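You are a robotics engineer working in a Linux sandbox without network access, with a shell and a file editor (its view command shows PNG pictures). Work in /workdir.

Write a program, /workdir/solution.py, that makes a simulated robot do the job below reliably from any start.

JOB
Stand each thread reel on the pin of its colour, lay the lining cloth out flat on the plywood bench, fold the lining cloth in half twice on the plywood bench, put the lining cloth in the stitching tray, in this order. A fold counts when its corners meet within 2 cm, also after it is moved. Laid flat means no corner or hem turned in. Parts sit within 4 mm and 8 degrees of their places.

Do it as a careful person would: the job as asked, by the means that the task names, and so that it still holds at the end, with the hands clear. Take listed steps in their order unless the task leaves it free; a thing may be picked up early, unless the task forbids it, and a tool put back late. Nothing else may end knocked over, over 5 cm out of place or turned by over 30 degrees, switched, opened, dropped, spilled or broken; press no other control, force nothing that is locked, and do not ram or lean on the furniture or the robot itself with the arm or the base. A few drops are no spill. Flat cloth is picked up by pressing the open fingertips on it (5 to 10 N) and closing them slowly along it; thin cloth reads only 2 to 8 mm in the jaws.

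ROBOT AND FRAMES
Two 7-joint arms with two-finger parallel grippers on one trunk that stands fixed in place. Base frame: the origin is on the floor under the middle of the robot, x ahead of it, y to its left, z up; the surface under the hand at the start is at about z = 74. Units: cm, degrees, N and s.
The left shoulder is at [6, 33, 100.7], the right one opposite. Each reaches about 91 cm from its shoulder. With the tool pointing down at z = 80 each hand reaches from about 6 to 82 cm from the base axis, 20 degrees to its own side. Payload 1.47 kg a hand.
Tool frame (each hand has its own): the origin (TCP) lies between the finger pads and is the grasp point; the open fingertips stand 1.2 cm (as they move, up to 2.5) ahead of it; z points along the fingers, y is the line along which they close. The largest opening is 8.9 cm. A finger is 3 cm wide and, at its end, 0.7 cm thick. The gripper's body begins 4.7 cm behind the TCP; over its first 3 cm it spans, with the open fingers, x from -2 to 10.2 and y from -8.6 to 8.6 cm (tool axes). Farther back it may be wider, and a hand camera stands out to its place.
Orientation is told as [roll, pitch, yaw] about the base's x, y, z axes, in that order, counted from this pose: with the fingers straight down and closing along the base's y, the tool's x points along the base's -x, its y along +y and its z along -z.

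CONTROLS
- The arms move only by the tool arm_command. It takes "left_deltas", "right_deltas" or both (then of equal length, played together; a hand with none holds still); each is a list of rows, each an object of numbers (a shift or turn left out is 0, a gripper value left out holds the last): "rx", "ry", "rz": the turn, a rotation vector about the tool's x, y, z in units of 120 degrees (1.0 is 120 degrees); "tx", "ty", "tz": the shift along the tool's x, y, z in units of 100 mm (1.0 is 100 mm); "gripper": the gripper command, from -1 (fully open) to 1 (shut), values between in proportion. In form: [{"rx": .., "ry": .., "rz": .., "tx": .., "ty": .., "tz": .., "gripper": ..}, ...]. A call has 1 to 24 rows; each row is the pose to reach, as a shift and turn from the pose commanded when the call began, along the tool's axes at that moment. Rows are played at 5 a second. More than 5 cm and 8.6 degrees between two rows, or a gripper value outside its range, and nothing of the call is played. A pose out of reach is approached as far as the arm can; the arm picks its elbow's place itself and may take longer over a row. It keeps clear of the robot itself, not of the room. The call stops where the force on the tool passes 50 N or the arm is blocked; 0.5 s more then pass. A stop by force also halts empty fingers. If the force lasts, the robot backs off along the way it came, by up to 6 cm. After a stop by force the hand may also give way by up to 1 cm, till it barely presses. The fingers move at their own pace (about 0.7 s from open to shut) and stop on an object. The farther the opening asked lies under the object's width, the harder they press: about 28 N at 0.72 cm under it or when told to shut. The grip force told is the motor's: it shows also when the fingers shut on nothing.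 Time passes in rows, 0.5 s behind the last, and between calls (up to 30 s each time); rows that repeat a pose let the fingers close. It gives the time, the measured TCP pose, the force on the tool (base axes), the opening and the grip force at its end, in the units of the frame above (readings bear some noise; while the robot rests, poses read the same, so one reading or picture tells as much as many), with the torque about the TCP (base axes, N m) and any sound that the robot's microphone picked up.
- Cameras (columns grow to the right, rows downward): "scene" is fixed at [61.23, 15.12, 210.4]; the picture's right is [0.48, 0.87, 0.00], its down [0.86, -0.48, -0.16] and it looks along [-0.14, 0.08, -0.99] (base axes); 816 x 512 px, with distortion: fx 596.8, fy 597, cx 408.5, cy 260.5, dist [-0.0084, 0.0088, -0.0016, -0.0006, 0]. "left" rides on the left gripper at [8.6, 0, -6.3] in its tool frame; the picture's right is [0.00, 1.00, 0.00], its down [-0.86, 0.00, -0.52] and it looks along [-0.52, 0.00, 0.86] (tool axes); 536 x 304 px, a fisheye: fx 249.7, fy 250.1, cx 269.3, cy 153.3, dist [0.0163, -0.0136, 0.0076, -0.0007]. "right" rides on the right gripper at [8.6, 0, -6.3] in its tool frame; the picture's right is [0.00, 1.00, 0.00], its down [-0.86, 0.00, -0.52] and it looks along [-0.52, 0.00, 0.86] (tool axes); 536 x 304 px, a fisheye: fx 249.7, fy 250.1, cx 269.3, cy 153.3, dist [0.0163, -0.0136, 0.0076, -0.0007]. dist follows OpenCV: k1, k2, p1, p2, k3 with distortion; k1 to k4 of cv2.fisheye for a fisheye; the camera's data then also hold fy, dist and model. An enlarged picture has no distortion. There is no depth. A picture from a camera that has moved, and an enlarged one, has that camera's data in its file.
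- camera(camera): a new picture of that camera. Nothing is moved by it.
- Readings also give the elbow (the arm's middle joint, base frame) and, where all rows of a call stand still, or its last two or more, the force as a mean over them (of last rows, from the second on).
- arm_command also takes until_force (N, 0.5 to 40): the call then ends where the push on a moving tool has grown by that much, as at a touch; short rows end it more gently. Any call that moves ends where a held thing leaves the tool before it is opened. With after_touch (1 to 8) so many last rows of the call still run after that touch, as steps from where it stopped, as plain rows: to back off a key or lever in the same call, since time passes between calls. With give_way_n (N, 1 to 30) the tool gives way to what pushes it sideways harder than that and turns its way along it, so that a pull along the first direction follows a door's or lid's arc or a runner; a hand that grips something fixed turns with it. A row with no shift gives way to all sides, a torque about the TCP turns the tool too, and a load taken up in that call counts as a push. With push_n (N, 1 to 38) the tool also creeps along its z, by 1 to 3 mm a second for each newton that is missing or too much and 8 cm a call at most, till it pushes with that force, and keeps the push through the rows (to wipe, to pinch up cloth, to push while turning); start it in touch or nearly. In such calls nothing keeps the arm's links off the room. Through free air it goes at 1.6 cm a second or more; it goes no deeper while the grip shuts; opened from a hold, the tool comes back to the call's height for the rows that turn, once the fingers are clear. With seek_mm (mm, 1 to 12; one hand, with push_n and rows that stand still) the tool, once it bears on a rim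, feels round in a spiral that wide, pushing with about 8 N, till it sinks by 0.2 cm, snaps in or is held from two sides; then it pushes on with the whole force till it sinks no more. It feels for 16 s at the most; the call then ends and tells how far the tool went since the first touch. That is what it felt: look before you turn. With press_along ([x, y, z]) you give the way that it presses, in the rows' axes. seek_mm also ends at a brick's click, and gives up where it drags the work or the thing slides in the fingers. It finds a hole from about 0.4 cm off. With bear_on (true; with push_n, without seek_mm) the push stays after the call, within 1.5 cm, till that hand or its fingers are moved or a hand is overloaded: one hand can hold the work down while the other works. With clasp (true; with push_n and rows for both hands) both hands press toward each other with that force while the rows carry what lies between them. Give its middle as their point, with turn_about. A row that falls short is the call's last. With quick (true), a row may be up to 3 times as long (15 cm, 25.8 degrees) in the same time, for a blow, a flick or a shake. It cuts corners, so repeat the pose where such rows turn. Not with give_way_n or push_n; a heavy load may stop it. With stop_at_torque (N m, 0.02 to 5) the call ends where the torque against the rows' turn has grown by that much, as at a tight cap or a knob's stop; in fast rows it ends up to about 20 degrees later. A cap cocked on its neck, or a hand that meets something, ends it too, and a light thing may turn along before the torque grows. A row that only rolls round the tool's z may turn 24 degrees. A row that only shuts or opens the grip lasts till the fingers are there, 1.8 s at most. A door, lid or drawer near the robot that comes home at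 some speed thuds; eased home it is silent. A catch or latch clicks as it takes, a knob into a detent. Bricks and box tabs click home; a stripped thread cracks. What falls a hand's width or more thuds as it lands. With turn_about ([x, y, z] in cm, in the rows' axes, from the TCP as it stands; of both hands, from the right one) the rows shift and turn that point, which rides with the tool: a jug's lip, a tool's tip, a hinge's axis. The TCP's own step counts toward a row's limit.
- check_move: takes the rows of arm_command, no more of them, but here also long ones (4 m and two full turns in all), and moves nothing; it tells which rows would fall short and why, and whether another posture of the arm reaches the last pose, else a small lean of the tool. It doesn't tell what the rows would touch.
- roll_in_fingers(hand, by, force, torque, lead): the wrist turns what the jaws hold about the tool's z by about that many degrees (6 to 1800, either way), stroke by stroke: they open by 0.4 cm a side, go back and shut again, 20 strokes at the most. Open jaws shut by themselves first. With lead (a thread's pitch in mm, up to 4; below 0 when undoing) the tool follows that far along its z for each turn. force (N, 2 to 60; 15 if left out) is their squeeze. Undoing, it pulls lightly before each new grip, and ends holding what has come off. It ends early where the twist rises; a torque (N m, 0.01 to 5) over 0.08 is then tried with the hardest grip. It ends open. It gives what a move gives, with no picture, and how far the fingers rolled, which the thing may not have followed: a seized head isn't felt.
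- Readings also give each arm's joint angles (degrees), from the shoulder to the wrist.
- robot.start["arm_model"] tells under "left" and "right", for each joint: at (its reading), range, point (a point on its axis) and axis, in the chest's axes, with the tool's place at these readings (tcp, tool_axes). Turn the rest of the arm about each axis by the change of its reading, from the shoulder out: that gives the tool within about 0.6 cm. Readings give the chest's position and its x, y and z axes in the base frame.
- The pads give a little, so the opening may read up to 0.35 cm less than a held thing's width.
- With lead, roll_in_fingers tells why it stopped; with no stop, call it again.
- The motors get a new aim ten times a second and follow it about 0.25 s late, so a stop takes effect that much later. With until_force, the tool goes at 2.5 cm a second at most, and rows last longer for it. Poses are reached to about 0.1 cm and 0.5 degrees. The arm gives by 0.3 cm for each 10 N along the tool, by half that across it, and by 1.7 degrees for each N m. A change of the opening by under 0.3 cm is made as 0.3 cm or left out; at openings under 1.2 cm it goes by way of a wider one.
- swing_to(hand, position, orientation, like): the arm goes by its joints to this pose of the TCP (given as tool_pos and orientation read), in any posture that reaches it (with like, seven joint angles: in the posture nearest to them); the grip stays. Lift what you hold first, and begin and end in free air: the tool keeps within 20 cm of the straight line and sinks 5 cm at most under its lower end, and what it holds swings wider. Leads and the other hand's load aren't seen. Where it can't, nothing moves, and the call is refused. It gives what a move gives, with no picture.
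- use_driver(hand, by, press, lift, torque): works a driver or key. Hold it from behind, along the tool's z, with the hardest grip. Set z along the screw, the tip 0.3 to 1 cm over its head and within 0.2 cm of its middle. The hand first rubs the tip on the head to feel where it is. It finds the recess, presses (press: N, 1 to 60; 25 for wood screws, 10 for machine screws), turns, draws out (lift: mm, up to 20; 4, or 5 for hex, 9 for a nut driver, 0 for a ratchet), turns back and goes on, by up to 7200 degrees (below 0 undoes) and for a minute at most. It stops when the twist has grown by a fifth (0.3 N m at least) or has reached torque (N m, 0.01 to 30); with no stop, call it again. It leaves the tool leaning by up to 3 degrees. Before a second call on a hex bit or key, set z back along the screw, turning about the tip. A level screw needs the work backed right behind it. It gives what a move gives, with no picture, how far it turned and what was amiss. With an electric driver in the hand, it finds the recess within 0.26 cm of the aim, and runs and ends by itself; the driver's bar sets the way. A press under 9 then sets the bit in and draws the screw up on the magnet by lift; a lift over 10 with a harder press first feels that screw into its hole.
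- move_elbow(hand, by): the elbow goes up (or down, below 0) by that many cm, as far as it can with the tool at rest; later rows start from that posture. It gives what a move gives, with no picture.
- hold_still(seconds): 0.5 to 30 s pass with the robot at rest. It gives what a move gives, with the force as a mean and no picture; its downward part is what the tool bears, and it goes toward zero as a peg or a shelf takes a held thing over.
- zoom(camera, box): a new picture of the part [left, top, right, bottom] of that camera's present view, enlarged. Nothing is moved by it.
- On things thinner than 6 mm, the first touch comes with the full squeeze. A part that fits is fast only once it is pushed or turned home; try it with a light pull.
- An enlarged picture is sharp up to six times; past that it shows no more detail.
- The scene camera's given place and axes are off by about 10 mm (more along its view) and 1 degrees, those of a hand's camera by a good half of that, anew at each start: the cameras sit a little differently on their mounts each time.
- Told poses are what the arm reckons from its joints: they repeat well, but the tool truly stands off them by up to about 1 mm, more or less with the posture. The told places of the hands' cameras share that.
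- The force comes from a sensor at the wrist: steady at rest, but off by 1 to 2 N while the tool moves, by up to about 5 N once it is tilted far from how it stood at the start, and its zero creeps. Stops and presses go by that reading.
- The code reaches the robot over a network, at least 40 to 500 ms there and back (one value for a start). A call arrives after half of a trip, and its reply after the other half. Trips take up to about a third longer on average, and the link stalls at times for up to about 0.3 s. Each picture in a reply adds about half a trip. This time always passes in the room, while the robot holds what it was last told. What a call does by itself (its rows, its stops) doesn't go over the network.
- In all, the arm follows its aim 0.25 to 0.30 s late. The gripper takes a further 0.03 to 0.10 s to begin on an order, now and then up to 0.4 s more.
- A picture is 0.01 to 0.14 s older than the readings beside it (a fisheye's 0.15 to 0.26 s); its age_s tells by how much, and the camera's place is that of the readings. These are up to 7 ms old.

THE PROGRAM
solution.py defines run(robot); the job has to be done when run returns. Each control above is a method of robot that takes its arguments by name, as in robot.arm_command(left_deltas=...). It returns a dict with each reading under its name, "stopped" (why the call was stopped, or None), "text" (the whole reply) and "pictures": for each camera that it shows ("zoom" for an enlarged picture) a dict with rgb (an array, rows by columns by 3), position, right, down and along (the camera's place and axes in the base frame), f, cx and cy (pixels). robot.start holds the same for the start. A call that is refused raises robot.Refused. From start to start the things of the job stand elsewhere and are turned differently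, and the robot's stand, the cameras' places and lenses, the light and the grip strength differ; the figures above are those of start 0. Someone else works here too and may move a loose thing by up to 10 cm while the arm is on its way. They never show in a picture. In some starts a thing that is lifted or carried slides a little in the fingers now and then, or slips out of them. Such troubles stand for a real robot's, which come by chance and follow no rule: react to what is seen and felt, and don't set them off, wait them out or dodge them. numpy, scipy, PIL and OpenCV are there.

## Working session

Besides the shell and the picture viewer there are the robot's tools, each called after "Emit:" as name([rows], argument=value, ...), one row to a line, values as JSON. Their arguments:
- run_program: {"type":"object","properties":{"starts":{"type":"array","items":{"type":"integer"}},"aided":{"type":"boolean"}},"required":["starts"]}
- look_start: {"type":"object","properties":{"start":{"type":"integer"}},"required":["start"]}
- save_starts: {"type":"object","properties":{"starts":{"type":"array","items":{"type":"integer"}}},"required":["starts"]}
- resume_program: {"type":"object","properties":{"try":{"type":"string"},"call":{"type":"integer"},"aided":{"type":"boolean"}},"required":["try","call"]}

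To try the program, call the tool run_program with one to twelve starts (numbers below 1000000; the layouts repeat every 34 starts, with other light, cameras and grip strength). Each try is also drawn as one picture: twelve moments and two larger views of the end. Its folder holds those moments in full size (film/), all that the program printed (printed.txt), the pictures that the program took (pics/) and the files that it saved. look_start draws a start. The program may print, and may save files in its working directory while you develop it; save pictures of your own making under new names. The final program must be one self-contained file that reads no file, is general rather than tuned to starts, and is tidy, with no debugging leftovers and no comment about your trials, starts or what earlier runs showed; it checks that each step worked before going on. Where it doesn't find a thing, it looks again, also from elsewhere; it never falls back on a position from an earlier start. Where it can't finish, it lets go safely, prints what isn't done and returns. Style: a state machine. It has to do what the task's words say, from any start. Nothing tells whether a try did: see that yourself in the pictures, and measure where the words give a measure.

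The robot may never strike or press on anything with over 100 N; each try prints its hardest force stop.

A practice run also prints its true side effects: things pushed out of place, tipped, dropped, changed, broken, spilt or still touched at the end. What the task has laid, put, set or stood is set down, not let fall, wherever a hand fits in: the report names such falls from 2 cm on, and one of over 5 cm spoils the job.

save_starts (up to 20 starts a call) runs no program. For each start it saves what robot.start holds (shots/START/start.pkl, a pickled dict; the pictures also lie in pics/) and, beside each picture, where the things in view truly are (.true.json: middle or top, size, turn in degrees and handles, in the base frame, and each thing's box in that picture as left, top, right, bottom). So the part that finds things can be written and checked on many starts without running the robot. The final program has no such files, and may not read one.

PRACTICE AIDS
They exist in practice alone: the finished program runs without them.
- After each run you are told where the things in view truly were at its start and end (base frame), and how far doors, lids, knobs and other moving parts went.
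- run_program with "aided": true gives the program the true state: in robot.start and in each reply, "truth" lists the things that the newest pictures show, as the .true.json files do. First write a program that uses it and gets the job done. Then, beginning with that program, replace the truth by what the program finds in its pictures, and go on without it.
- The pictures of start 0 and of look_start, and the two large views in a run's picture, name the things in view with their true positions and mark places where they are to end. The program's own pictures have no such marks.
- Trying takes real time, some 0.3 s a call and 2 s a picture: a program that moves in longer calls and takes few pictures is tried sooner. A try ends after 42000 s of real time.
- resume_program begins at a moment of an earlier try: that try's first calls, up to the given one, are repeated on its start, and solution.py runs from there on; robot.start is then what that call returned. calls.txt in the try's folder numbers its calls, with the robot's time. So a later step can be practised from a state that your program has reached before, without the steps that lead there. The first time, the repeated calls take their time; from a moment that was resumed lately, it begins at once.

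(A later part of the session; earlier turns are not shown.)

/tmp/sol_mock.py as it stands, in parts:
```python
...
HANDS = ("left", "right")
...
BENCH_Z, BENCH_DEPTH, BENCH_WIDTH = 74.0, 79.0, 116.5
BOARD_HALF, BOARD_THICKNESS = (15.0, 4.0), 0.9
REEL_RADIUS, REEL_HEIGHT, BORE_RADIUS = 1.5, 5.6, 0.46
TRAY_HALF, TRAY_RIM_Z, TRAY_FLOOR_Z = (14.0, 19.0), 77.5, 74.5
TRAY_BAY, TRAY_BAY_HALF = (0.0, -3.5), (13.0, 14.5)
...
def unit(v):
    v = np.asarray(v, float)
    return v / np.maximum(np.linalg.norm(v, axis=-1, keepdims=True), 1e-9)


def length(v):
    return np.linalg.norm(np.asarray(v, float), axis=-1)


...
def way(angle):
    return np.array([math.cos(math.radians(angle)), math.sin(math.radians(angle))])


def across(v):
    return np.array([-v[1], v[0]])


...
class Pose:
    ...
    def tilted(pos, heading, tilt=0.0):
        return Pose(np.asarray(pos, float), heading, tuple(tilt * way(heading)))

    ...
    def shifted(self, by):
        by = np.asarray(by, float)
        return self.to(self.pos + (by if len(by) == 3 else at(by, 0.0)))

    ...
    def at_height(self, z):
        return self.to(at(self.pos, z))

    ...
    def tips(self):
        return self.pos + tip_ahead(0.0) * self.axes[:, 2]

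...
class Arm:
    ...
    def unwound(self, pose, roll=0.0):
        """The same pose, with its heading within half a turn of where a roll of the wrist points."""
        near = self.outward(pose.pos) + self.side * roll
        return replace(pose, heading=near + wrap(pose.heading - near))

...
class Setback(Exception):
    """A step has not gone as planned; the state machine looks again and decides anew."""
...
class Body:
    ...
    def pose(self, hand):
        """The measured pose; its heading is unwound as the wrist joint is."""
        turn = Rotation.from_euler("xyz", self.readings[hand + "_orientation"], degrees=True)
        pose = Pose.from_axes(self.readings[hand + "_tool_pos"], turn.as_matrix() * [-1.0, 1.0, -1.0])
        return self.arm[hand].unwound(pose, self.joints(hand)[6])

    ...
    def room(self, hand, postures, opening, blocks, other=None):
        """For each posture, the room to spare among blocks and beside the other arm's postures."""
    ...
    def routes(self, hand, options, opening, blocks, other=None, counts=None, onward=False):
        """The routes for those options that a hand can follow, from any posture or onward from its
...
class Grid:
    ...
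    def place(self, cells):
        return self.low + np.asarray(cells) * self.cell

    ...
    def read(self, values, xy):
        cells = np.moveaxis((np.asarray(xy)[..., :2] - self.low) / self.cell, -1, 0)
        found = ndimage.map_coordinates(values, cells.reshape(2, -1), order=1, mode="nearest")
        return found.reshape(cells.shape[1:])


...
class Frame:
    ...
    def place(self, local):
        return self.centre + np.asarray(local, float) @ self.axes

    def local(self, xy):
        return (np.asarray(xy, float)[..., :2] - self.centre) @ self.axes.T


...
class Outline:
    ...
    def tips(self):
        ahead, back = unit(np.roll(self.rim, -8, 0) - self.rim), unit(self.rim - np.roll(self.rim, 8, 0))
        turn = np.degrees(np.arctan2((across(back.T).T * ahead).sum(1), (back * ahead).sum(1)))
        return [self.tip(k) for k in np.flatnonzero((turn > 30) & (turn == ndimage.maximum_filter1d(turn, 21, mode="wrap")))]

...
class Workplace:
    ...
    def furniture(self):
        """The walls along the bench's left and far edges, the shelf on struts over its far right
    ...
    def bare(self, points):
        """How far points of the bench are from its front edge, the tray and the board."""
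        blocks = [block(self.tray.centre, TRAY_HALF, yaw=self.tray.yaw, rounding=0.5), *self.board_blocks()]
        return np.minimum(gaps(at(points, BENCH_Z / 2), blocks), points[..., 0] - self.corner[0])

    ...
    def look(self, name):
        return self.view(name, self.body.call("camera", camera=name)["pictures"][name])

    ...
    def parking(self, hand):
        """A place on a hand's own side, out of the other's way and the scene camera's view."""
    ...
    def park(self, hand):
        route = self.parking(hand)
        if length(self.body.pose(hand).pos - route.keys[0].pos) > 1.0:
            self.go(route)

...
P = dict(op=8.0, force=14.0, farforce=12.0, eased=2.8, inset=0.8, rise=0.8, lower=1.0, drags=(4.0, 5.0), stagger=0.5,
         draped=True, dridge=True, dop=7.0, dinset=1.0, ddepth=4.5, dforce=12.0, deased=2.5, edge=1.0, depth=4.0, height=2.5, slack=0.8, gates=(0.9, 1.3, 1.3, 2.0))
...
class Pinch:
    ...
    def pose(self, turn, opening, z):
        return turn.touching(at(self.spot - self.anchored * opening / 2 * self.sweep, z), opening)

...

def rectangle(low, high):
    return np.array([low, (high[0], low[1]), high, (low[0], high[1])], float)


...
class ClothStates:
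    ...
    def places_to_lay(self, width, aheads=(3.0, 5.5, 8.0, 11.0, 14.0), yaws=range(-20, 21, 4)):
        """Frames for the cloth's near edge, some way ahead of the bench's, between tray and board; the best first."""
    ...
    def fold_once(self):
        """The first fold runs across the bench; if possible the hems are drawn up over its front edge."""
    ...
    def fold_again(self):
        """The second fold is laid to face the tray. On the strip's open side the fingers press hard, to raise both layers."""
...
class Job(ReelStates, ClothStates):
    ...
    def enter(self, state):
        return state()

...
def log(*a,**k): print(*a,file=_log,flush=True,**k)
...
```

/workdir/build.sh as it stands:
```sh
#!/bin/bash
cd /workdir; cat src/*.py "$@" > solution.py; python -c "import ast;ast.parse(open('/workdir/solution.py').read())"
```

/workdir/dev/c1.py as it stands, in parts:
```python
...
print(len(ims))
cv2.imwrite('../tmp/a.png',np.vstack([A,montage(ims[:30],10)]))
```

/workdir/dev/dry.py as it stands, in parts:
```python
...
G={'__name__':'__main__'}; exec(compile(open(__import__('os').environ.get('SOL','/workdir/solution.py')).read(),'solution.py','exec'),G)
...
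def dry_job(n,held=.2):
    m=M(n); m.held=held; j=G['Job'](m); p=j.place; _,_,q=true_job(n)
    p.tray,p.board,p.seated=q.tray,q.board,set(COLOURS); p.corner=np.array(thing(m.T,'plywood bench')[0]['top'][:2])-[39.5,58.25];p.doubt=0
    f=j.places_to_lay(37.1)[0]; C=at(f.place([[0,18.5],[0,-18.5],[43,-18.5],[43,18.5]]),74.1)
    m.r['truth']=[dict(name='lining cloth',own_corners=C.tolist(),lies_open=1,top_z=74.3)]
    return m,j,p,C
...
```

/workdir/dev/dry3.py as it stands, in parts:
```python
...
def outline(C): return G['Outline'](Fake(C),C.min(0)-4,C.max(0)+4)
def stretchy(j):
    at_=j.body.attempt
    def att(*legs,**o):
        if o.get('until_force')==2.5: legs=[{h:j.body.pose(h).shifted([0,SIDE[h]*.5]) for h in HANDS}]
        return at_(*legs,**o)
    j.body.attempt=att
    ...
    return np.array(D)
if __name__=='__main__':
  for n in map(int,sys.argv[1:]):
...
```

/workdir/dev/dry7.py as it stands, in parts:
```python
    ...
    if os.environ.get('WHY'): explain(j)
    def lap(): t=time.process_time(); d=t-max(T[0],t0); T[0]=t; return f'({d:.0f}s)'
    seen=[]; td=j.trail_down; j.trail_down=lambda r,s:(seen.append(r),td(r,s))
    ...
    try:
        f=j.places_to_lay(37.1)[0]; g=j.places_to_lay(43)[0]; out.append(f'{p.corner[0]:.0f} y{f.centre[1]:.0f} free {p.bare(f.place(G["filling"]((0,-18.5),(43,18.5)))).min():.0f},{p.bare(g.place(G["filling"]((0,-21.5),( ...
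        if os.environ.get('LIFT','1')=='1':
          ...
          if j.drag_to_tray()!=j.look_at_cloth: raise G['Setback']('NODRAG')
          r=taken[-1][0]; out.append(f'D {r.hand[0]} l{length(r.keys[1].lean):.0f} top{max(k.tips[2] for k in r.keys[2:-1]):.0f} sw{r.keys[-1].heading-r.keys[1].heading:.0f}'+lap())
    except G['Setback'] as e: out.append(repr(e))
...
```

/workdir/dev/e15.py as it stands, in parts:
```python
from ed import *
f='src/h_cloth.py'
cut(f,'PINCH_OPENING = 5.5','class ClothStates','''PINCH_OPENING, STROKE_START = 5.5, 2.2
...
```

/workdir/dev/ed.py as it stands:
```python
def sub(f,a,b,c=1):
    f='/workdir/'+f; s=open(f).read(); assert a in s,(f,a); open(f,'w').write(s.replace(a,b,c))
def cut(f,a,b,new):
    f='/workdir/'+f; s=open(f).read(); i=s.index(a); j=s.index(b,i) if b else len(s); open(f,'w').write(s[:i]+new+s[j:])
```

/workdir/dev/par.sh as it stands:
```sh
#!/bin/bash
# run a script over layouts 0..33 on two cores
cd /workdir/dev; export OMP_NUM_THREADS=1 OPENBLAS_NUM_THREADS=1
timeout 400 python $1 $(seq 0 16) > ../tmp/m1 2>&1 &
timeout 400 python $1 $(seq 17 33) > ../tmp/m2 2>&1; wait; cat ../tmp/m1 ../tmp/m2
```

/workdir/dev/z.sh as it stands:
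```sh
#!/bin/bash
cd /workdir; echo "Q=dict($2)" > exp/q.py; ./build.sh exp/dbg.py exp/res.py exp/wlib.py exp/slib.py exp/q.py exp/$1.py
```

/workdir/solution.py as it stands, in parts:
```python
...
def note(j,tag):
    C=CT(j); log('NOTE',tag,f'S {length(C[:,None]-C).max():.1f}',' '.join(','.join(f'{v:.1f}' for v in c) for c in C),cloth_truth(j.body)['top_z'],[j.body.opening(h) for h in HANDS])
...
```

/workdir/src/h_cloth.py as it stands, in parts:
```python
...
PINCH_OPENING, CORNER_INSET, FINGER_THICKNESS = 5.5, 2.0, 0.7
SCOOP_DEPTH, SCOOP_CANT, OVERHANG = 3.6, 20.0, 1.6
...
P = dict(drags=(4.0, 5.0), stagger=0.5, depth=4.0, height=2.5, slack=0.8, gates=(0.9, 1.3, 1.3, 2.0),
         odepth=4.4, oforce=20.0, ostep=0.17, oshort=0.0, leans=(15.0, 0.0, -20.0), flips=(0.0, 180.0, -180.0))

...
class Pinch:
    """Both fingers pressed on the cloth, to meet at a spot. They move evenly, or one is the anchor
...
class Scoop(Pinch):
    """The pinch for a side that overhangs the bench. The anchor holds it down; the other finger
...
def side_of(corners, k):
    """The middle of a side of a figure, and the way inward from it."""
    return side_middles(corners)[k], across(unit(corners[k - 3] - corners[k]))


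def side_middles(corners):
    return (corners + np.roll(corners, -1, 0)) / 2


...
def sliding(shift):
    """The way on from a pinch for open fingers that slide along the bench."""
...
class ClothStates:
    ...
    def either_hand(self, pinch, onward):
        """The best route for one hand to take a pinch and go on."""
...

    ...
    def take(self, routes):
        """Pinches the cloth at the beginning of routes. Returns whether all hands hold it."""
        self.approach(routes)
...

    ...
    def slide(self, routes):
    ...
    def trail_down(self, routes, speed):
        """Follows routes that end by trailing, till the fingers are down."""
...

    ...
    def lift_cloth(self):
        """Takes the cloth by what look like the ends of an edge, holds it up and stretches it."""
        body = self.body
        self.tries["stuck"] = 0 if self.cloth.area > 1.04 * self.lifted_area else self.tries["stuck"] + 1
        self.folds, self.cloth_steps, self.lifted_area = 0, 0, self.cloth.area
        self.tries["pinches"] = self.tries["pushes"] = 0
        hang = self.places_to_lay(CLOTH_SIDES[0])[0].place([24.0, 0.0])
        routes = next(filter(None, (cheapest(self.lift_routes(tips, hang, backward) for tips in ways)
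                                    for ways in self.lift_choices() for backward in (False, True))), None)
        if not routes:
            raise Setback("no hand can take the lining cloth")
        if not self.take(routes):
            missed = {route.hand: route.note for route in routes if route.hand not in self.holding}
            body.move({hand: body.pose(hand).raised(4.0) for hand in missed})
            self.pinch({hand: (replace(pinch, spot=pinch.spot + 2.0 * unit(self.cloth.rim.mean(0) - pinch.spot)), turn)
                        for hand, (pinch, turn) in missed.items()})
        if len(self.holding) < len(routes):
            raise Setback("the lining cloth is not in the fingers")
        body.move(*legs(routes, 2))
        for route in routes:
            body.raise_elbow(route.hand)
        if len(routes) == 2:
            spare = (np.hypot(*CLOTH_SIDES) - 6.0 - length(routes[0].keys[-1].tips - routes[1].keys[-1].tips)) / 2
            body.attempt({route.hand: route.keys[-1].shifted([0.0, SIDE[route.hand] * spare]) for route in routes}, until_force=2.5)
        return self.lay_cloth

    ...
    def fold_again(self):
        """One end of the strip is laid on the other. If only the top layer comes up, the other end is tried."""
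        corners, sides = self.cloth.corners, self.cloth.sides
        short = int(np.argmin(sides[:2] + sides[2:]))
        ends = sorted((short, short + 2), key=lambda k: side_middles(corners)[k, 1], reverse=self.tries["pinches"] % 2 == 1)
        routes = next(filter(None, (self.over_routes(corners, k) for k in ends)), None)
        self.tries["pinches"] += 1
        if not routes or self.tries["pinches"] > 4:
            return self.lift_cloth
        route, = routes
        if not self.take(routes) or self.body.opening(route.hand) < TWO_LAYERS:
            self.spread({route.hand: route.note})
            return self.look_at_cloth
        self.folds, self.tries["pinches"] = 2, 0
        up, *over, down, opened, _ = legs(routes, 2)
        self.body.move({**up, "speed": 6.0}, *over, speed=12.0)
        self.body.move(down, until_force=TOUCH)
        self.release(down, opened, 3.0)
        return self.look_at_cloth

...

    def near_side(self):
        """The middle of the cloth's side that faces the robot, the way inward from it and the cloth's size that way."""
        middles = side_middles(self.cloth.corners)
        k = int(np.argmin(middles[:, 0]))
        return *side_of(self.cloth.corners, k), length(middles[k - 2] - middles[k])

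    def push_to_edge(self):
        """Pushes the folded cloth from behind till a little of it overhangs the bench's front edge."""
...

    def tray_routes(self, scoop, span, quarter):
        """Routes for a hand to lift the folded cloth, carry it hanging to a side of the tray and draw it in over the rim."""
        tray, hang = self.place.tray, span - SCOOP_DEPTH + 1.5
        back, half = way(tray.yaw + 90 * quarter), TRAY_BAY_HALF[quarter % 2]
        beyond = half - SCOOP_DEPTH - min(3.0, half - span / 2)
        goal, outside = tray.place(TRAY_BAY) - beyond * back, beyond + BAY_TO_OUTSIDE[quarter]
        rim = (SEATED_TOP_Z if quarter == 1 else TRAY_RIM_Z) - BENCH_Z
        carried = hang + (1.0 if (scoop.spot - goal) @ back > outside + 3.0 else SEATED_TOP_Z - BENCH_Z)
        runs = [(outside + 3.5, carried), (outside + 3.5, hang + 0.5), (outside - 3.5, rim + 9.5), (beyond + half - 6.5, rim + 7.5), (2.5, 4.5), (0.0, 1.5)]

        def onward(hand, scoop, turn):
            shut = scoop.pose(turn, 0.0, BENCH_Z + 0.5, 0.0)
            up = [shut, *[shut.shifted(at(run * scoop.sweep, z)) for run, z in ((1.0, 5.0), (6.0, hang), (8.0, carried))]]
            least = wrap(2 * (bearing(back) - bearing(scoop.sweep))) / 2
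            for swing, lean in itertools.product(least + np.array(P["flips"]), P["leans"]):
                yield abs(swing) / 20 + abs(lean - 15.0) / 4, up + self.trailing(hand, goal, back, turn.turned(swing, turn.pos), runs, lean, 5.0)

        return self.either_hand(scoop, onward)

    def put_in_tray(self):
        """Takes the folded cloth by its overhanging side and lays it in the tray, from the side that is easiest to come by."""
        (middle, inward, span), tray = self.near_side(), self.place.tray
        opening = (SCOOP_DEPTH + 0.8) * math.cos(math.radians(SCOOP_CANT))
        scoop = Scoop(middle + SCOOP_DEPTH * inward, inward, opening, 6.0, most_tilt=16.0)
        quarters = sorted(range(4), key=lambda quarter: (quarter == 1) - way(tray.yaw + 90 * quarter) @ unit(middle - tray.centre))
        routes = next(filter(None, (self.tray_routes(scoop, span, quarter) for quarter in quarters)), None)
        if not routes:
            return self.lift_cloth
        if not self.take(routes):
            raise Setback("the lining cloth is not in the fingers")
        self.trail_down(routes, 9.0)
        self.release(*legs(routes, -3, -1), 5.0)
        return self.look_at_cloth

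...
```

```bash
cd /workdir && cat > dev/dry12.py <<'EOF'
"""folds, push and tray on the kinematic mock"""
from why import *
def rect(c,yaw,w,d): return G['Frame'](np.array(c),yaw).place([(0,-w/2),(d,-w/2),(d,w/2),(0,w/2)])
if __name__=='__main__':
  for n in map(int,sys.argv[1:]):
    m,j,p,C0=dry_job(n,.3); C=C0[:,:2]; out=[n,f'{p.corner[0]:.0f}']; t0=time.process_time(); stretchy(j); T=[0]
    if os.environ.get('WIDE'): C=rect(j.places_to_lay(43)[0].centre,j.places_to_lay(43)[0].yaw,43,37.1)
    def lap(): t=time.process_time(); d=t-max(T[0],t0); T[0]=t; return f'({d:.0f}s)'
    tk=j.take; taken=[]; j.take=lambda r:(taken.append(r),tk(r))[1]
    sl=j.slide; j.slide=lambda r:(taken.append(r),sl(r))[1]
    hr=j.hang_routes; H=[]; j.hang_routes=lambda *a:(H.append(a),hr(*a))[1]
    def info(): r=taken[-1][0]; return f'{r.hand[0]} l{length(r.note[1].lean):.0f} room{r.room:.1f}'
    try:
        j.cloth=outline(C); park(p)
        if j.fold_once()!=j.look_at_cloth: raise G['Setback']('NOFOLD')
        _,fr,half,draped=H[-1]; S=fr.place(G['rectangle'](-half,half))
        out.append(f'f1{"D" if draped else ""} n{len(H)} {fr.centre.round()}/{fr.yaw:.0f} free{p.bare(fr.place(G["filling"](-half,half))).min():.0f}'+lap())
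        for first in (0,1):
          try:
            j.cloth=outline(S); park(p); j.tries['pinches']=first; j.tries['pushes']=0
            if j.fold_again()!=j.look_at_cloth: raise G['Setback']('NOF2')
            s=fr.local(taken[-1][0].note[0].spot)[0]; out.append(f'f2 {s:.0f} '+info())
            C=fr.place(G['rectangle']((-half[0],-half[1]),(0,half[1])) if s>0 else G['rectangle']((0,-half[1]),half))
            j.cloth=outline(C); park(p)
            if j.push_to_edge()!=j.look_at_cloth: raise G['Setback']('NOPUSH')
            r=taken[-1][0]; d=(r.keys[2].pos-r.keys[1].pos)[:2]; C=C+d-2.2*G['unit'](d); out.append('p '+info())
            j.cloth=outline(C); park(p)
            if j.put_in_tray()!=j.look_at_cloth: raise G['Setback'](f'NOTRAY {j.near_side()[0].round(1)}')
            r=taken[-1][0]; out.append('D '+info()+f' top{max(k.tips[2] for k in r.keys[2:-1]):.0f} sw{r.keys[-1].heading-r.keys[1].heading:.0f}'+lap())
          except G['Setback'] as e: out.append(repr(e)); j.holding={}
    except G['Setback'] as e: out.append(repr(e))
    print(*out,sep=' | ',flush=True)
EOF
./build.sh exp/dbg.py; cp solution.py /tmp/sol_mock.py; head -20 dev/dry3.py | cut -c1-200; SOL=/tmp/sol_mock.py dev/par.sh dry12.py | cut -c1-230
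```

```text
from dry import *
import types
G['LIMIT'][:]=[1e9,1e9]
class Fake:
    def __init__(s,C): s.C=np.array(C,np.float32)
    def tones_at(s,P):
        m=np.ones(P.shape[:-1],bool); C=s.C
        sg=np.sign(across(C[1]-C[0])@(C[2]-C[1]))
        for a,b in zip(C,np.roll(C,-1,0)): m&=sg*((b-a)[0]*(P[...,1]-a[1])-(b-a)[1]*(P[...,0]-a[0]))>0
        return np.stack([m*0+.5,m*.84,m*0.],-1).astype(np.float32)
def outline(C): return G['Outline'](Fake(C),C.min(0)-4,C.max(0)+4)
def stretchy(j):
    at_=j.body.attempt
    def att(*legs,**o):
        if o.get('until_force')==2.5: legs=[{h:j.body.pose(h).shifted([0,SIDE[h]*.5]) for h in HANDS}]
        return at_(*legs,**o)
    j.body.attempt=att
def park(p):
    for h in HANDS: p.park(h)
def blunt(C,ks):
0 | 20 | f1 n14 [36. 43.]/-90 free1(4s) | f2 14 l l0 room2.8 | p l l0 room4.1 | D l l16 room1.8 top95 sw-63(1s) | f2 14 l l0 room2.8 | p l l0 room4.1 | D l l16 room1.8 top95 sw-63(1s)
1 | 20 | f1D n1 [40. 15.]/90 free3(1s) | f2 -14 l l0 room3.2 | p l l0 room4.1 | Setback('NOTRAY [18.3 24.7]') | f2 14 l l0 room0.2 | p l l0 room4.1 | D r l0 room0.4 top95 sw-38(3s)
2 | 25 | f1D n1 [41.  6.]/90 free4(1s) | f2 -14 l l0 room4.1 | p l l0 room4.1 | D r l7 room2.3 top95 sw-59(1s) | f2 14 l l0 room2.8 | p l l0 room4.1 | D r l0 room2.9 top95 sw-59(1s)
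3 | 20 | f1D n1 [38. 11.]/90 free4(1s) | f2 -14 l l0 room3.2 | p l l0 room4.1 | Setback('NOTRAY [18.4 20.6]') | f2 14 l l0 room2.6 | p l l0 room4.1 | D r l0 room0.4 top95 sw22(3s)
4 | 25 | f1D n1 [41. 18.]/98 free2(1s) | f2 -14 l l0 room2.6 | p l l0 room4.1 | Setback('NOTRAY [23.4 25.3]') | f2 14 l l0 room1.1 | p l l0 room4.1 | D r l0 room2.8 top95 sw-12(2s)
5 | 20 | f1D n1 [38.  5.]/90 free5(1s) | f2 -14 l l0 room4.1 | p l l0 room4.1 | Setback('NOTRAY [18.4 14.6]') | f2 14 l l0 room4.1 | p l l0 room3.3 | Setback('NOTRAY [18.4 -3.7]')
6 | 20 | f1D n1 [40.  7.]/90 free3(1s) | f2 -14 l l0 room1.1 | p l l0 room4.1 | Setback('NOTRAY [18.3 16.7]') | f2 14 l l0 room3.8 | p l l0 room4.1 | D r l0 room0.4 top95 sw-82(3s)
7 | 20 | f1D n1 [40.  5.]/90 free3(1s) | f2 -14 r l0 room0.0 | p l l0 room1.9 | Setback('NOTRAY [18.3 14.6]') | f2 14 l l7 room1.2 | p l l0 room4.1 | D r l0 room0.4 top95 sw-6(2s)
8 | 25 | f1D n1 [41. 10.]/90 free2(1s) | f2 -14 l l0 room3.2 | p l l0 room4.1 | D r l16 room1.3 top95 sw-35(1s) | f2 14 l l0 room0.1 | p l l0 room4.0 | D r l0 room2.8 top95 sw-35(1s)
9 | 25 | f1D n1 [41.  0.]/90 free4(1s) | f2 -14 l l0 room2.4 | p l l0 room4.1 | D r l0 room1.4 top95 sw-74(1s) | f2 14 l l0 room4.1 | p l l0 room4.1 | D r l0 room1.4 top95 sw-74(1s)
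10 | 20 | f1D n1 [38.  7.]/90 free4(1s) | f2 -14 l l0 room2.8 | p l l0 room4.1 | Setback('NOTRAY [18.3 16.7]') | f2 14 l l0 room4.1 | p l l0 room4.1 | D r l0 room0.4 top95 sw-71(3s)
11 | 20 | f1D n1 [36. 15.]/90 free4(1s) | f2 -14 l l0 room4.1 | p l l0 room4.1 | Setback('NOTRAY [18.3 24.6]') | f2 14 l l0 room1.7 | p l l0 room4.1 | D r l0 room0.4 top95 sw-57(2s)
12 | 25 | f1D n1 [41.  1.]/90 free5(1s) | f2 -14 l l0 room4.1 | p l l0 room4.1 | D r l7 room0.0 top95 sw-101(1s) | f2 14 l l0 room4.1 | p l l0 room2.2 | D r l16 room1.8 top102 sw79(1s)
13 | 25 | f1D n1 [41. 12.]/90 free4(1s) | f2 -14 l l0 room1.1 | p l l0 room4.1 | Setback('NOTRAY [23.3 21.6]') | f2 14 l l0 room3.8 | p l l0 room4.1 | D r l0 room1.4 top95 sw-84(3s)
14 | 25 | f1D n1 [41. 10.]/90 free5(1s) | f2 -14 l l0 room4.1 | p l l0 room4.1 | Setback('NOTRAY [23.3 19.6]') | f2 14 l l0 room4.1 | p l l0 room3.0 | D r l7 room1.1 top95 sw-43(3s)
15 | 20 | f1D n1 [40.  3.]/90 free3(1s) | f2 -14 r l0 room0.5 | p l l0 room2.5 | Setback('NOTRAY [18.3 12.8]') | f2 14 r l0 room1.0 | p l l0 room4.1 | D r l7 room0.4 top95 sw3(2s)
16 | 25 | f1D n1 [39. 12.]/90 free2(1s) | f2 -14 l l0 room1.9 | p l l0 room4.1 | D r l16 room0.9 top95 sw-128(1s) | f2 -14 l l0 room1.9 | p l l0 room4.1 | D r l16 room0.9 top95 sw-128(1s)
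17 | 25 | f1D n1 [41. 10.]/90 free3(2s) | f2 -14 l l0 room1.6 | p l l0 room4.1 | Setback('NOTRAY [23.3 19.7]') | f2 14 r l0 room0.2 | p l l0 room4.1 | D r l0 room2.8 top95 sw-81(2s)
18 | 25 | f1D n1 [41.  9.]/90 free1(1s) | f2 -14 l l0 room2.0 | p l l0 room4.1 | D r l7 room1.0 top95 sw-117(1s) | f2 -14 l l0 room2.0 | p l l0 room4.1 | D r l7 room1.0 top95 sw-117(1s)
19 | 25 | f1D n1 [41. 14.]/90 free4(1s) | f2 -14 l l0 room3.7 | p l l0 room4.1 | Setback('NOTRAY [23.3 23.7]') | f2 14 l l0 room4.1 | p l l0 room4.1 | D r l0 room2.8 top95 sw-68(3s)
20 | 25 | f1D n1 [41.  9.]/90 free3(1s) | f2 -14 l l0 room0.1 | p l l0 room4.1 | D r l16 room0.6 top95 sw-17(1s) | f2 14 l l0 room2.8 | p l l0 room4.1 | D r l0 room2.8 top95 sw-17(1s)
21 | 25 | f1D n1 [41. 14.]/90 free5(1s) | f2 -14 l l0 room4.1 | p l l0 room4.1 | Setback('NOTRAY [23.3 23.6]') | f2 14 l l0 room4.1 | p l l0 room4.1 | D r l0 room1.4 top95 sw-49(3s)
22 | 25 | f1D n1 [41.  0.]/90 free4(1s) | f2 -14 l l0 room3.5 | p l l0 room4.1 | D r l0 room1.4 top95 sw-69(1s) | f2 14 l l0 room4.1 | p l l0 room4.1 | D r l0 room1.4 top95 sw-69(1s)
23 | 20 | f1D n1 [38.  3.]/90 free-0(1s) | f2 -14 r l0 room1.5 | p l l0 room2.5 | Setback('NOTRAY [18.3 12.7]') | f2 14 r l0 room0.3 | p l l0 room2.0 | D r l0 room0.4 top95 sw-25(2s)
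24 | 25 | f1D n1 [41.  4.]/90 free5(1s) | f2 -14 l l0 room3.7 | p l l0 room4.1 | D r l0 room1.1 top95 sw-70(1s) | f2 14 l l0 room4.1 | p l l0 room4.1 | D r l0 room1.4 top95 sw-70(1s)
25 | 20 | f1D n1 [40.  0.]/90 free4(1s) | f2 -14 l l0 room3.3 | p l l0 room4.1 | D r l0 room0.4 top95 sw-10(1s) | f2 14 l l0 room4.1 | p l l0 room4.1 | D r l7 room0.4 top95 sw-10(1s)
26 | 25 | f1D n1 [39. 14.]/90 free3(1s) | f2 -14 l l0 room4.1 | p l l0 room4.1 | Setback('NOTRAY [23.3 23.7]') | f2 14 l l0 room4.1 | p l l0 room3.3 | D r l0 room1.4 top95 sw-38(3s)
27 | 25 | f1D n1 [41. 10.]/90 free3(1s) | f2 14 l l0 room0.9 | p l l0 room4.1 | D r l0 room1.4 top95 sw89(1s) | f2 14 l l0 room0.9 | p l l0 room4.1 | D r l0 room1.4 top95 sw89(1s)
28 | 20 | f1D n1 [40. 16.]/90 free4(1s) | f2 -14 l l0 room3.7 | p l l0 room4.1 | Setback('NOTRAY [18.3 25.7]') | f2 14 l l0 room2.2 | p l l0 room4.1 | D r l7 room0.4 top95 sw-104(3s)
29 | 20 | f1D n1 [36.  9.]/90 free5(1s) | f2 -14 l l0 room4.1 | p l l0 room4.1 | Setback('NOTRAY [18.3 18.6]') | f2 14 l l0 room4.1 | p l l0 room3.7 | D r l0 room0.4 top95 sw-40(3s)
30 | 20 | f1D n1 [40. 20.]/90 free2(1s) | f2 -14 l l0 room1.0 | p l l0 room4.1 | Setback('NOTRAY [18.3 29.7]') | f2 14 l l0 room0.0 | p l l0 room4.1 | D l l7 room0.4 top95 sw174(2s)
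31 | 25 | f1D n1 [41. -1.]/90 free3(1s) | f2 -14 l l0 room1.5 | p l l0 room4.1 | D r l0 room1.4 top95 sw-77(1s) | f2 14 l l0 room1.5 | p l l0 room4.1 | D r l0 room1.4 top95 sw-77(1s)
32 | 25 | f1D n1 [39. 28.]/90 free1(1s) | f2 14 l l16 room0.0 | p l l0 room3.1 | Setback('NOTRAY [23.3 19.2]') | f2 14 l l16 room0.0 | p l l0 room3.1 | Setback('NOTRAY [23.3 19.2]')
33 | 25 | f1D n1 [41. 16.]/90 free3(1s) | f2 -14 l l0 room1.8 | p l l0 room4.1 | Setback('NOTRAY [23.3 25.8]') | f2 14 l l0 room3.7 | p l l0 room4.1 | D r l0 room2.8 top95 sw-15(3s)
```

```bash
cd /workdir/dev && cat > dry13.py <<'EOF'
from why import *
m,j,p,C0=dry_job(int(sys.argv[1]),.3); b=j.body; park(p)
print(p.corner,[b.pose(h).pos.round() for h in HANDS])
for x in (22.,27.):
  for h in HANDS:
    for cant in (20.,12.):
      row=[]
      for y in range(-30,45,5):
        sc=G['Scoop'](np.array([x,y]),np.array([1.,0]),4.1); best='.'
        for tilt in sorted((0,16,-16,28,-28,42,-42),key=abs):
            opts=[]
            for side in (90,-90):
                turn=b.arm[h].unwound(G['Pose'].tilted(G['at'](sc.spot,74),side,tilt)); g=sc.pose(turn,4.1,74,cant); up=sc.pose(turn,0,74.5,0)
                opts.append((0,[g.at_height(91),g,up,up.shifted([6,0,20])]))
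            blocks=j.place.furniture()
            R=b.routes(h,opts,4.1,blocks,other=p.parking(G['OTHER'][h]).postures)
            if any(r.room>0 for r in R): best=str(abs(tilt)); break
            if R: best='c'
        row.append(best.rjust(3))
      print(x,h[0],cant,*row)
print('           ',*[str(y).rjust(3) for y in range(-30,45,5)])
EOF
SOL=/tmp/sol_mock.py python dry13.py 1 | cut -c1-200
```

```text
[ 20.   -57.55] [array([32., 48., 95.]), array([ 21., -59., 101.])]
22.0 l 20.0   c   c   c   c   0   0   0   0  16  16  28   c   .   .   c
22.0 l 12.0   c   c   c  42   0   0   0   0  16  16  28   c   .   .   c
22.0 r 20.0   .   c  28  16  16   0   0   0   0   c   c   c   c   c   c
22.0 r 12.0   .   c  28  16   0   0   0   0   0  42   c   c   c   c   c
27.0 l 20.0   c   c   c   0   0   0   0   0   0  16  28   c   .   .   c
27.0 l 12.0   c  42  16   0   0   0   0   0   0  16  28  28   c   c   c
27.0 r 20.0   .   c  28  16   0   0   0   0   0   0  16  28   c   c   c
27.0 r 12.0   c  28  16  16   0   0   0   0   0   0  16  28  42   c   c
            -30 -25 -20 -15 -10  -5   0   5  10  15  20  25  30  35  40
```

```bash
cd /workdir/dev && cat > lay34.py <<'EOF'
from why import *
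import cv2
ims=[]
for n in range(34):
    m,j,p,C0=dry_job(n,.3); im=np.full((200,300,3),255,np.uint8); F=G['Frame']
    def px(P): P=np.asarray(P)[...,:2]; return np.round(np.stack([150-P[...,1]*2.4,215-P[...,0]*2.4],-1)).astype(np.int32)
    def poly(P,c,t=1): cv2.polylines(im,[px(P)],True,c,t)
    R=G['rectangle']; poly(R(*p.bounds),(120,120,120)); poly(p.tray.place(R(-np.array(G['TRAY_HALF']),np.array(G['TRAY_HALF']))),(0,80,160),2)
    for q in p.tray.place(G['PINS']): cv2.circle(im,tuple(map(int,px(q))),3,(0,0,0),-1)
    poly(p.board.place(R(-np.array(G['BOARD_HALF']),np.array(G['BOARD_HALF']))),(0,140,0),2); poly(C0,(0,0,255))
    cv2.line(im,(150,200),(150,165),(200,0,0)); cv2.putText(im,str(n),(4,16),0,.6,(0,0,0),2); ims.append(im)
ims+=[ims[0]*0]*2
cv2.imwrite('../tmp/a.png',np.vstack([np.hstack(ims[k:k+6]) for k in range(0,36,6)]))
EOF
SOL=/tmp/sol_mock.py python lay34.py
```

```text
(no output)
```

View /workdir/tmp/a.png

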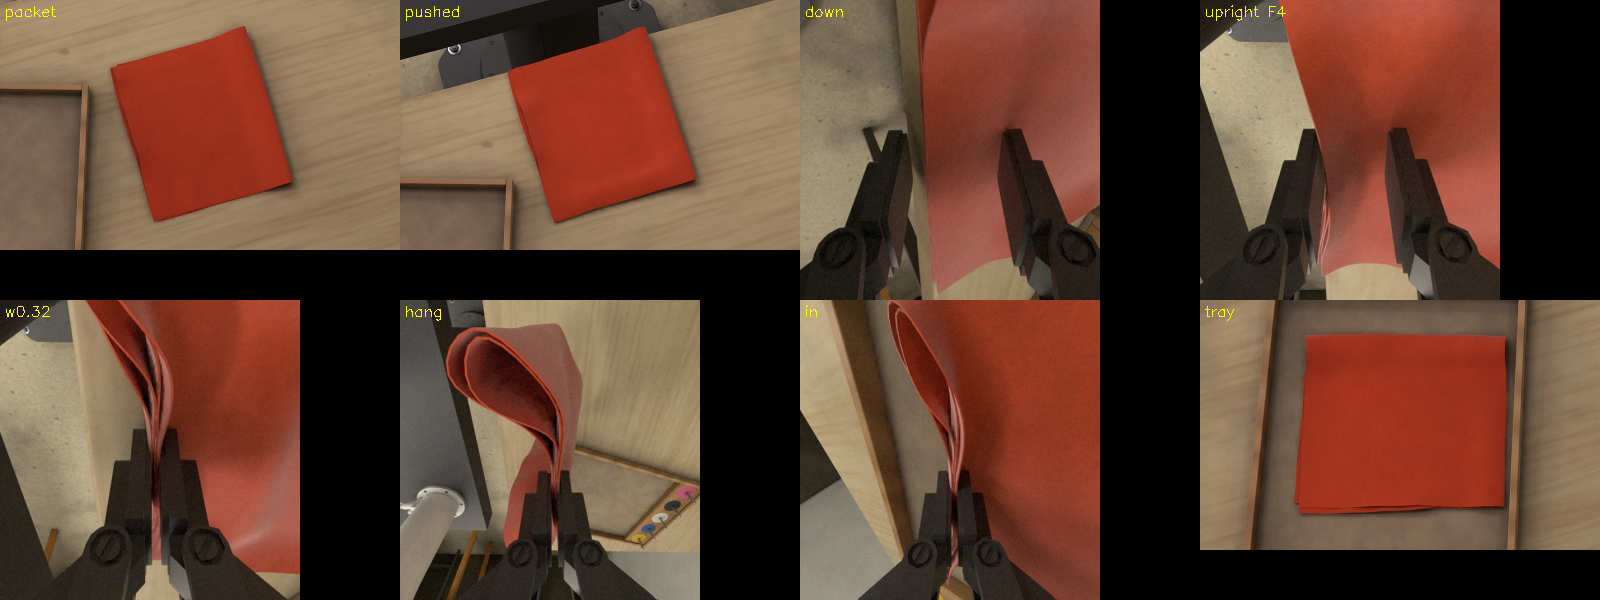

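```bash
cd /workdir/dev && sed -i "s#'../tmp/a.png'#'/workdir/tmp/a.png'#" lay34.py && SOL=/tmp/sol_mock.py python lay34.py; ls -la /workdir/tmp/a.png
```

```text
-rw-r--r-- 1 agent agent 154132 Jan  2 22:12 /workdir/tmp/a.png
```

View /workdir/tmp/a.png

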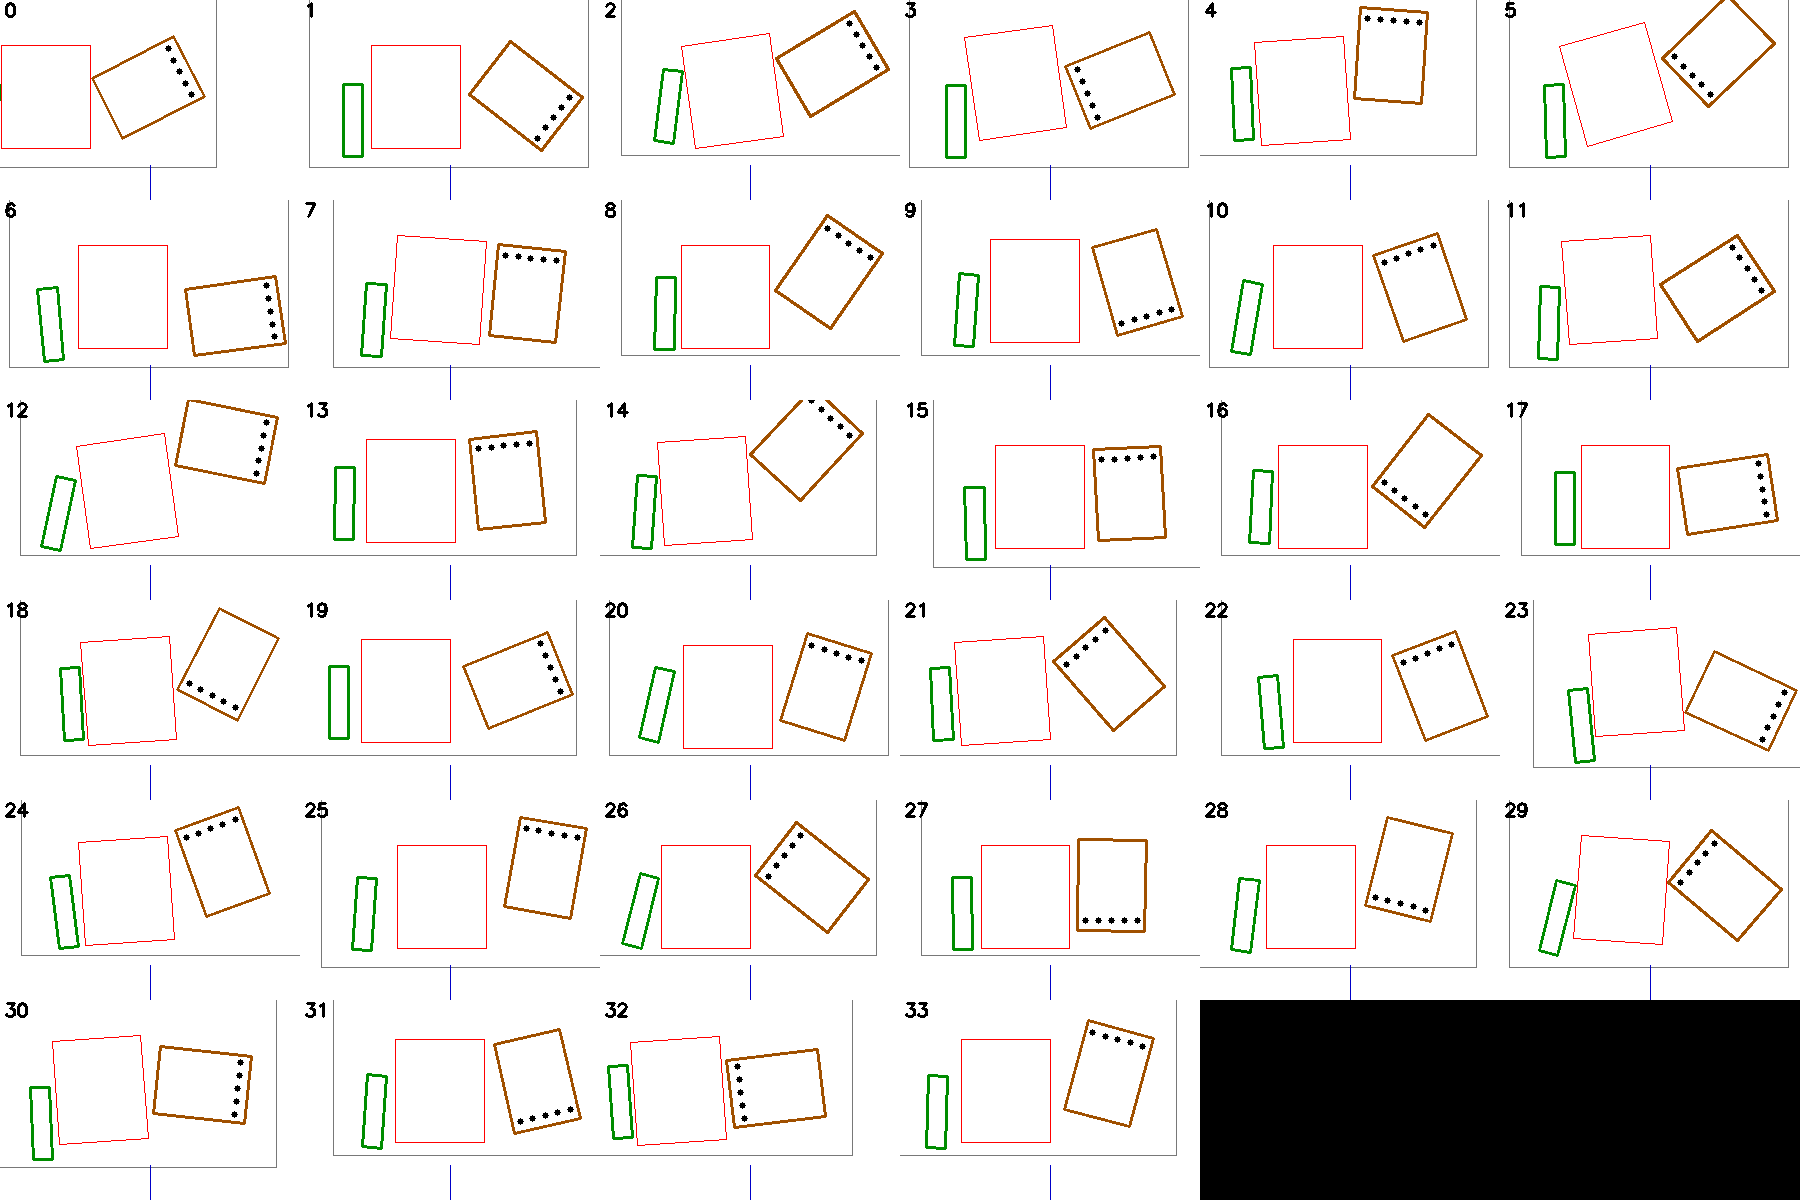

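```bash
cd /workdir && python - <<'EOF'
import sys; sys.path.insert(0,'dev')
from ed import *
f='src/h_cloth.py'
cut(f,'    def near_side(self):','    def tray_routes(self','''    def push_routes(self, shift):
        """Routes for a hand to push the folded cloth along by a side: with two fingers apart, or shut where there is little room."""
        corners = self.cloth.corners
        side, inward = side_of(corners, int(np.argmin(side_middles(corners) @ shift)))
        pushers = [(Pinch(side - (half + 0.8) * inward, sweep, opening, 4.0, most_tilt=16.0), 0.8 + give)
                   for sweep, opening, half, give in ((across(inward), 8.0, 1.5, P["give"]), (inward, 0.0, FINGER_THICKNESS, P["give"]))]
        return next(filter(None, (self.either_hand(pusher, sliding((length(shift) + slack) * inward)) for pusher, slack in pushers)), [])

    def push_to_edge(self):
        """Pushes the folded cloth till a little of it overhangs the bench's front edge; sideways
        first, if no hand could take it from there to the tray."""
        corners, place = self.cloth.corners, self.place
        middle, inward, _ = near_side(corners)
        short = (middle[0] - place.corner[0] + OVERHANG) / inward[0]
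        ahead = -short * inward * (short > 0.8)

        def will_do(aside):
            lane = [rim + shift for rim in (self.cloth.rim[::8],) for shift in (aside / 2, aside, aside + ahead / 2, aside + ahead)]
            return place.bare(np.maximum(lane, place.corner + [1.0, 0.0])).min() > -0.5 and self.routes_to_tray(corners + aside + ahead)

        aside = next(filter(will_do, (by * across(inward) for by in sorted(range(-24, 25, 3), key=abs))), None)
        self.tries["pushes"] += 1
        if aside is None or self.tries["pushes"] > 6:
            return self.lift_cloth
        if not aside.any() and not ahead.any():
            return self.put_in_tray
        routes = self.push_routes(aside + unit(aside)) if aside.any() else self.push_routes(ahead)
        if not routes:
            return self.lift_cloth
        self.slide(routes)
        return self.look_at_cloth

''')
cut(f,'    def put_in_tray(self):','        if not self.take(routes):\n            raise Setback("the lining cloth is not in the fingers")\n        self.trail_down(routes, 9.0)','''    def routes_to_tray(self, corners):
        """The same for a cloth that overhangs the bench, by the tray's side that is easiest to come by."""
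        (middle, inward, span), tray = near_side(corners), self.place.tray
        opening = (SCOOP_DEPTH + 0.8) * math.cos(math.radians(SCOOP_CANT))
        scoop = Scoop(middle + SCOOP_DEPTH * inward, inward, opening, 6.0, most_tilt=28.0)
        quarters = sorted(range(4), key=lambda quarter: (quarter == 1) - way(tray.yaw + 90 * quarter) @ unit(middle - tray.centre))
        return next(filter(None, (self.tray_routes(scoop, span, quarter) for quarter in quarters)), None)

    def put_in_tray(self):
        routes = self.routes_to_tray(self.cloth.corners)
''')
sub(f,'def side_middles(corners):','''def near_side(corners):
    """The same for the side that faces the robot, and the figure's size across it."""
    middles = side_middles(corners)
    k = int(np.argmin(middles[:, 0]))
    return *side_of(corners, k), length(middles[k - 2] - middles[k])


def side_middles(corners):''')
sub(f,'oshort=0.0,','oshort=0.0, give=1.0,')
sub(f,'key=lambda k: side_middles(corners)[k, 1], reverse=self.tries["pinches"] % 2 == 1)','key=lambda k: side_middles(corners)[k, 1], reverse=self.tries["pinches"] % 2 == 0)')
sub('dev/dry12.py','''            if j.push_to_edge()!=j.look_at_cloth: raise G['Setback']('NOPUSH')
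            r=taken[-1][0]; d=(r.keys[2].pos-r.keys[1].pos)[:2]; C=C+d-2.2*G['unit'](d); out.append('p '+info())
            j.cloth=outline(C); park(p)
            if j.put_in_tray()!=j.look_at_cloth: raise G['Setback'](f'NOTRAY {j.near_side()[0].round(1)}')
''','''            while (nx:=j.push_to_edge())==j.look_at_cloth:
                r=taken[-1][0]; d=(r.keys[2].pos-r.keys[1].pos)[:2]; d=d-1.8*G['unit'](d); C=C+d; out.append(f'p{d.round()}o{r.note[0].opening:.0f}')
                j.cloth=outline(C); park(p)
            if nx!=j.put_in_tray: raise G['Setback'](f'NOPUSH {C.mean(0).round()}')
            j.put_in_tray()
''')
EOF
./build.sh exp/dbg.py; cp solution.py /tmp/sol_mock.py; (SOL=/tmp/sol_mock.py dev/par.sh dry12.py > tmp/dry.txt 2>&1 &) 
cat > exp/v4.py <<'EOF'
def experiment(name,j):
    j.folds=2; j.place.seated=set(); P['gates']=(.9,2.,3.,3.)
    look(j,'packet'); R=j.push_routes(np.array([0,12.])); log('NOTE pusher',R[0].note[0]); j.slide(R); nxt=look(j,'aside')
    for n in range(5):
        if nxt is None or nxt==j.lift_cloth: break
        tag=nxt.__name__; nxt=j.enter(nxt)
        if nxt==j.look_at_cloth: nxt=look(j,tag)
EOF
dev/z.sh v4 "" && python -c "import ast;ast.parse(open('/workdir/solution.py').read())"
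```

```text
(no output)
```

Emit:
resume_program(try="065_start54", call=235, aided=true)

```text
start 54: the program ran to its end; ended at 613 s after 71 calls; force stops 0; side effects: none; picture: runs/068_start54/film.png
truly, at the start (base frame, cm): stitching tray middle [53.5, -31.5, 76.7], turned -107.0 degrees; thread reel middle [48.2, 25.4, 76.8], turned 66.0 degrees; thread reel middle [65.4, 40.9, 76.8], turned 28.0 degrees; thread reel middle [46.1, 39.0, 77.7], turned -103.0 degrees; thread reel middle [52.1, 37.6, 77.7], turned -103.0 degrees; thread reel middle [55.7, 26.3, 76.8], turned 60.0 degrees; lining cloth middle [50.4, 6.6, 76.1], its own corners [[56.4, 12.8, 74.1], [61.0, 2.3, 74.1], [47.2, -4.9, 74.1], [38.3, 17.3, 74.1]], 28% lying open; plywood bench top [64.5, 0.7, 74.0], turned -90.0 degrees; stitching tray top [50.1, -30.4, 74.5], turned -107.0 degrees; reel board middle [46.1, 39.0, 74.4], turned -103.0 degrees
truly, at the end (base frame, cm): stitching tray middle [53.5, -31.5, 76.7], turned -107.0 degrees; thread reel middle [55.7, 44.8, 76.8], turned 81.0 degrees; thread reel middle [65.4, 40.9, 76.8], turned 28.0 degrees; thread reel middle [46.1, 39.0, 77.7], turned -103.0 degrees; thread reel middle [52.1, 37.6, 77.7], turned -103.0 degrees; thread reel middle [51.9, 49.4, 76.8], turned 87.0 degrees; lining cloth middle [36.0, 12.4, 74.2], its own corners [[26.6, 2.9, 74.6], [26.4, 2.8, 74.1], [26.5, 2.7, 74.1], [26.6, 2.5, 74.4]], 26% lying open; plywood bench top [64.5, 0.7, 74.0], turned -90.0 degrees; stitching tray top [50.1, -30.4, 74.5], turned -107.0 degrees; reel board middle [46.1, 39.0, 74.4], turned -103.0 degrees
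```

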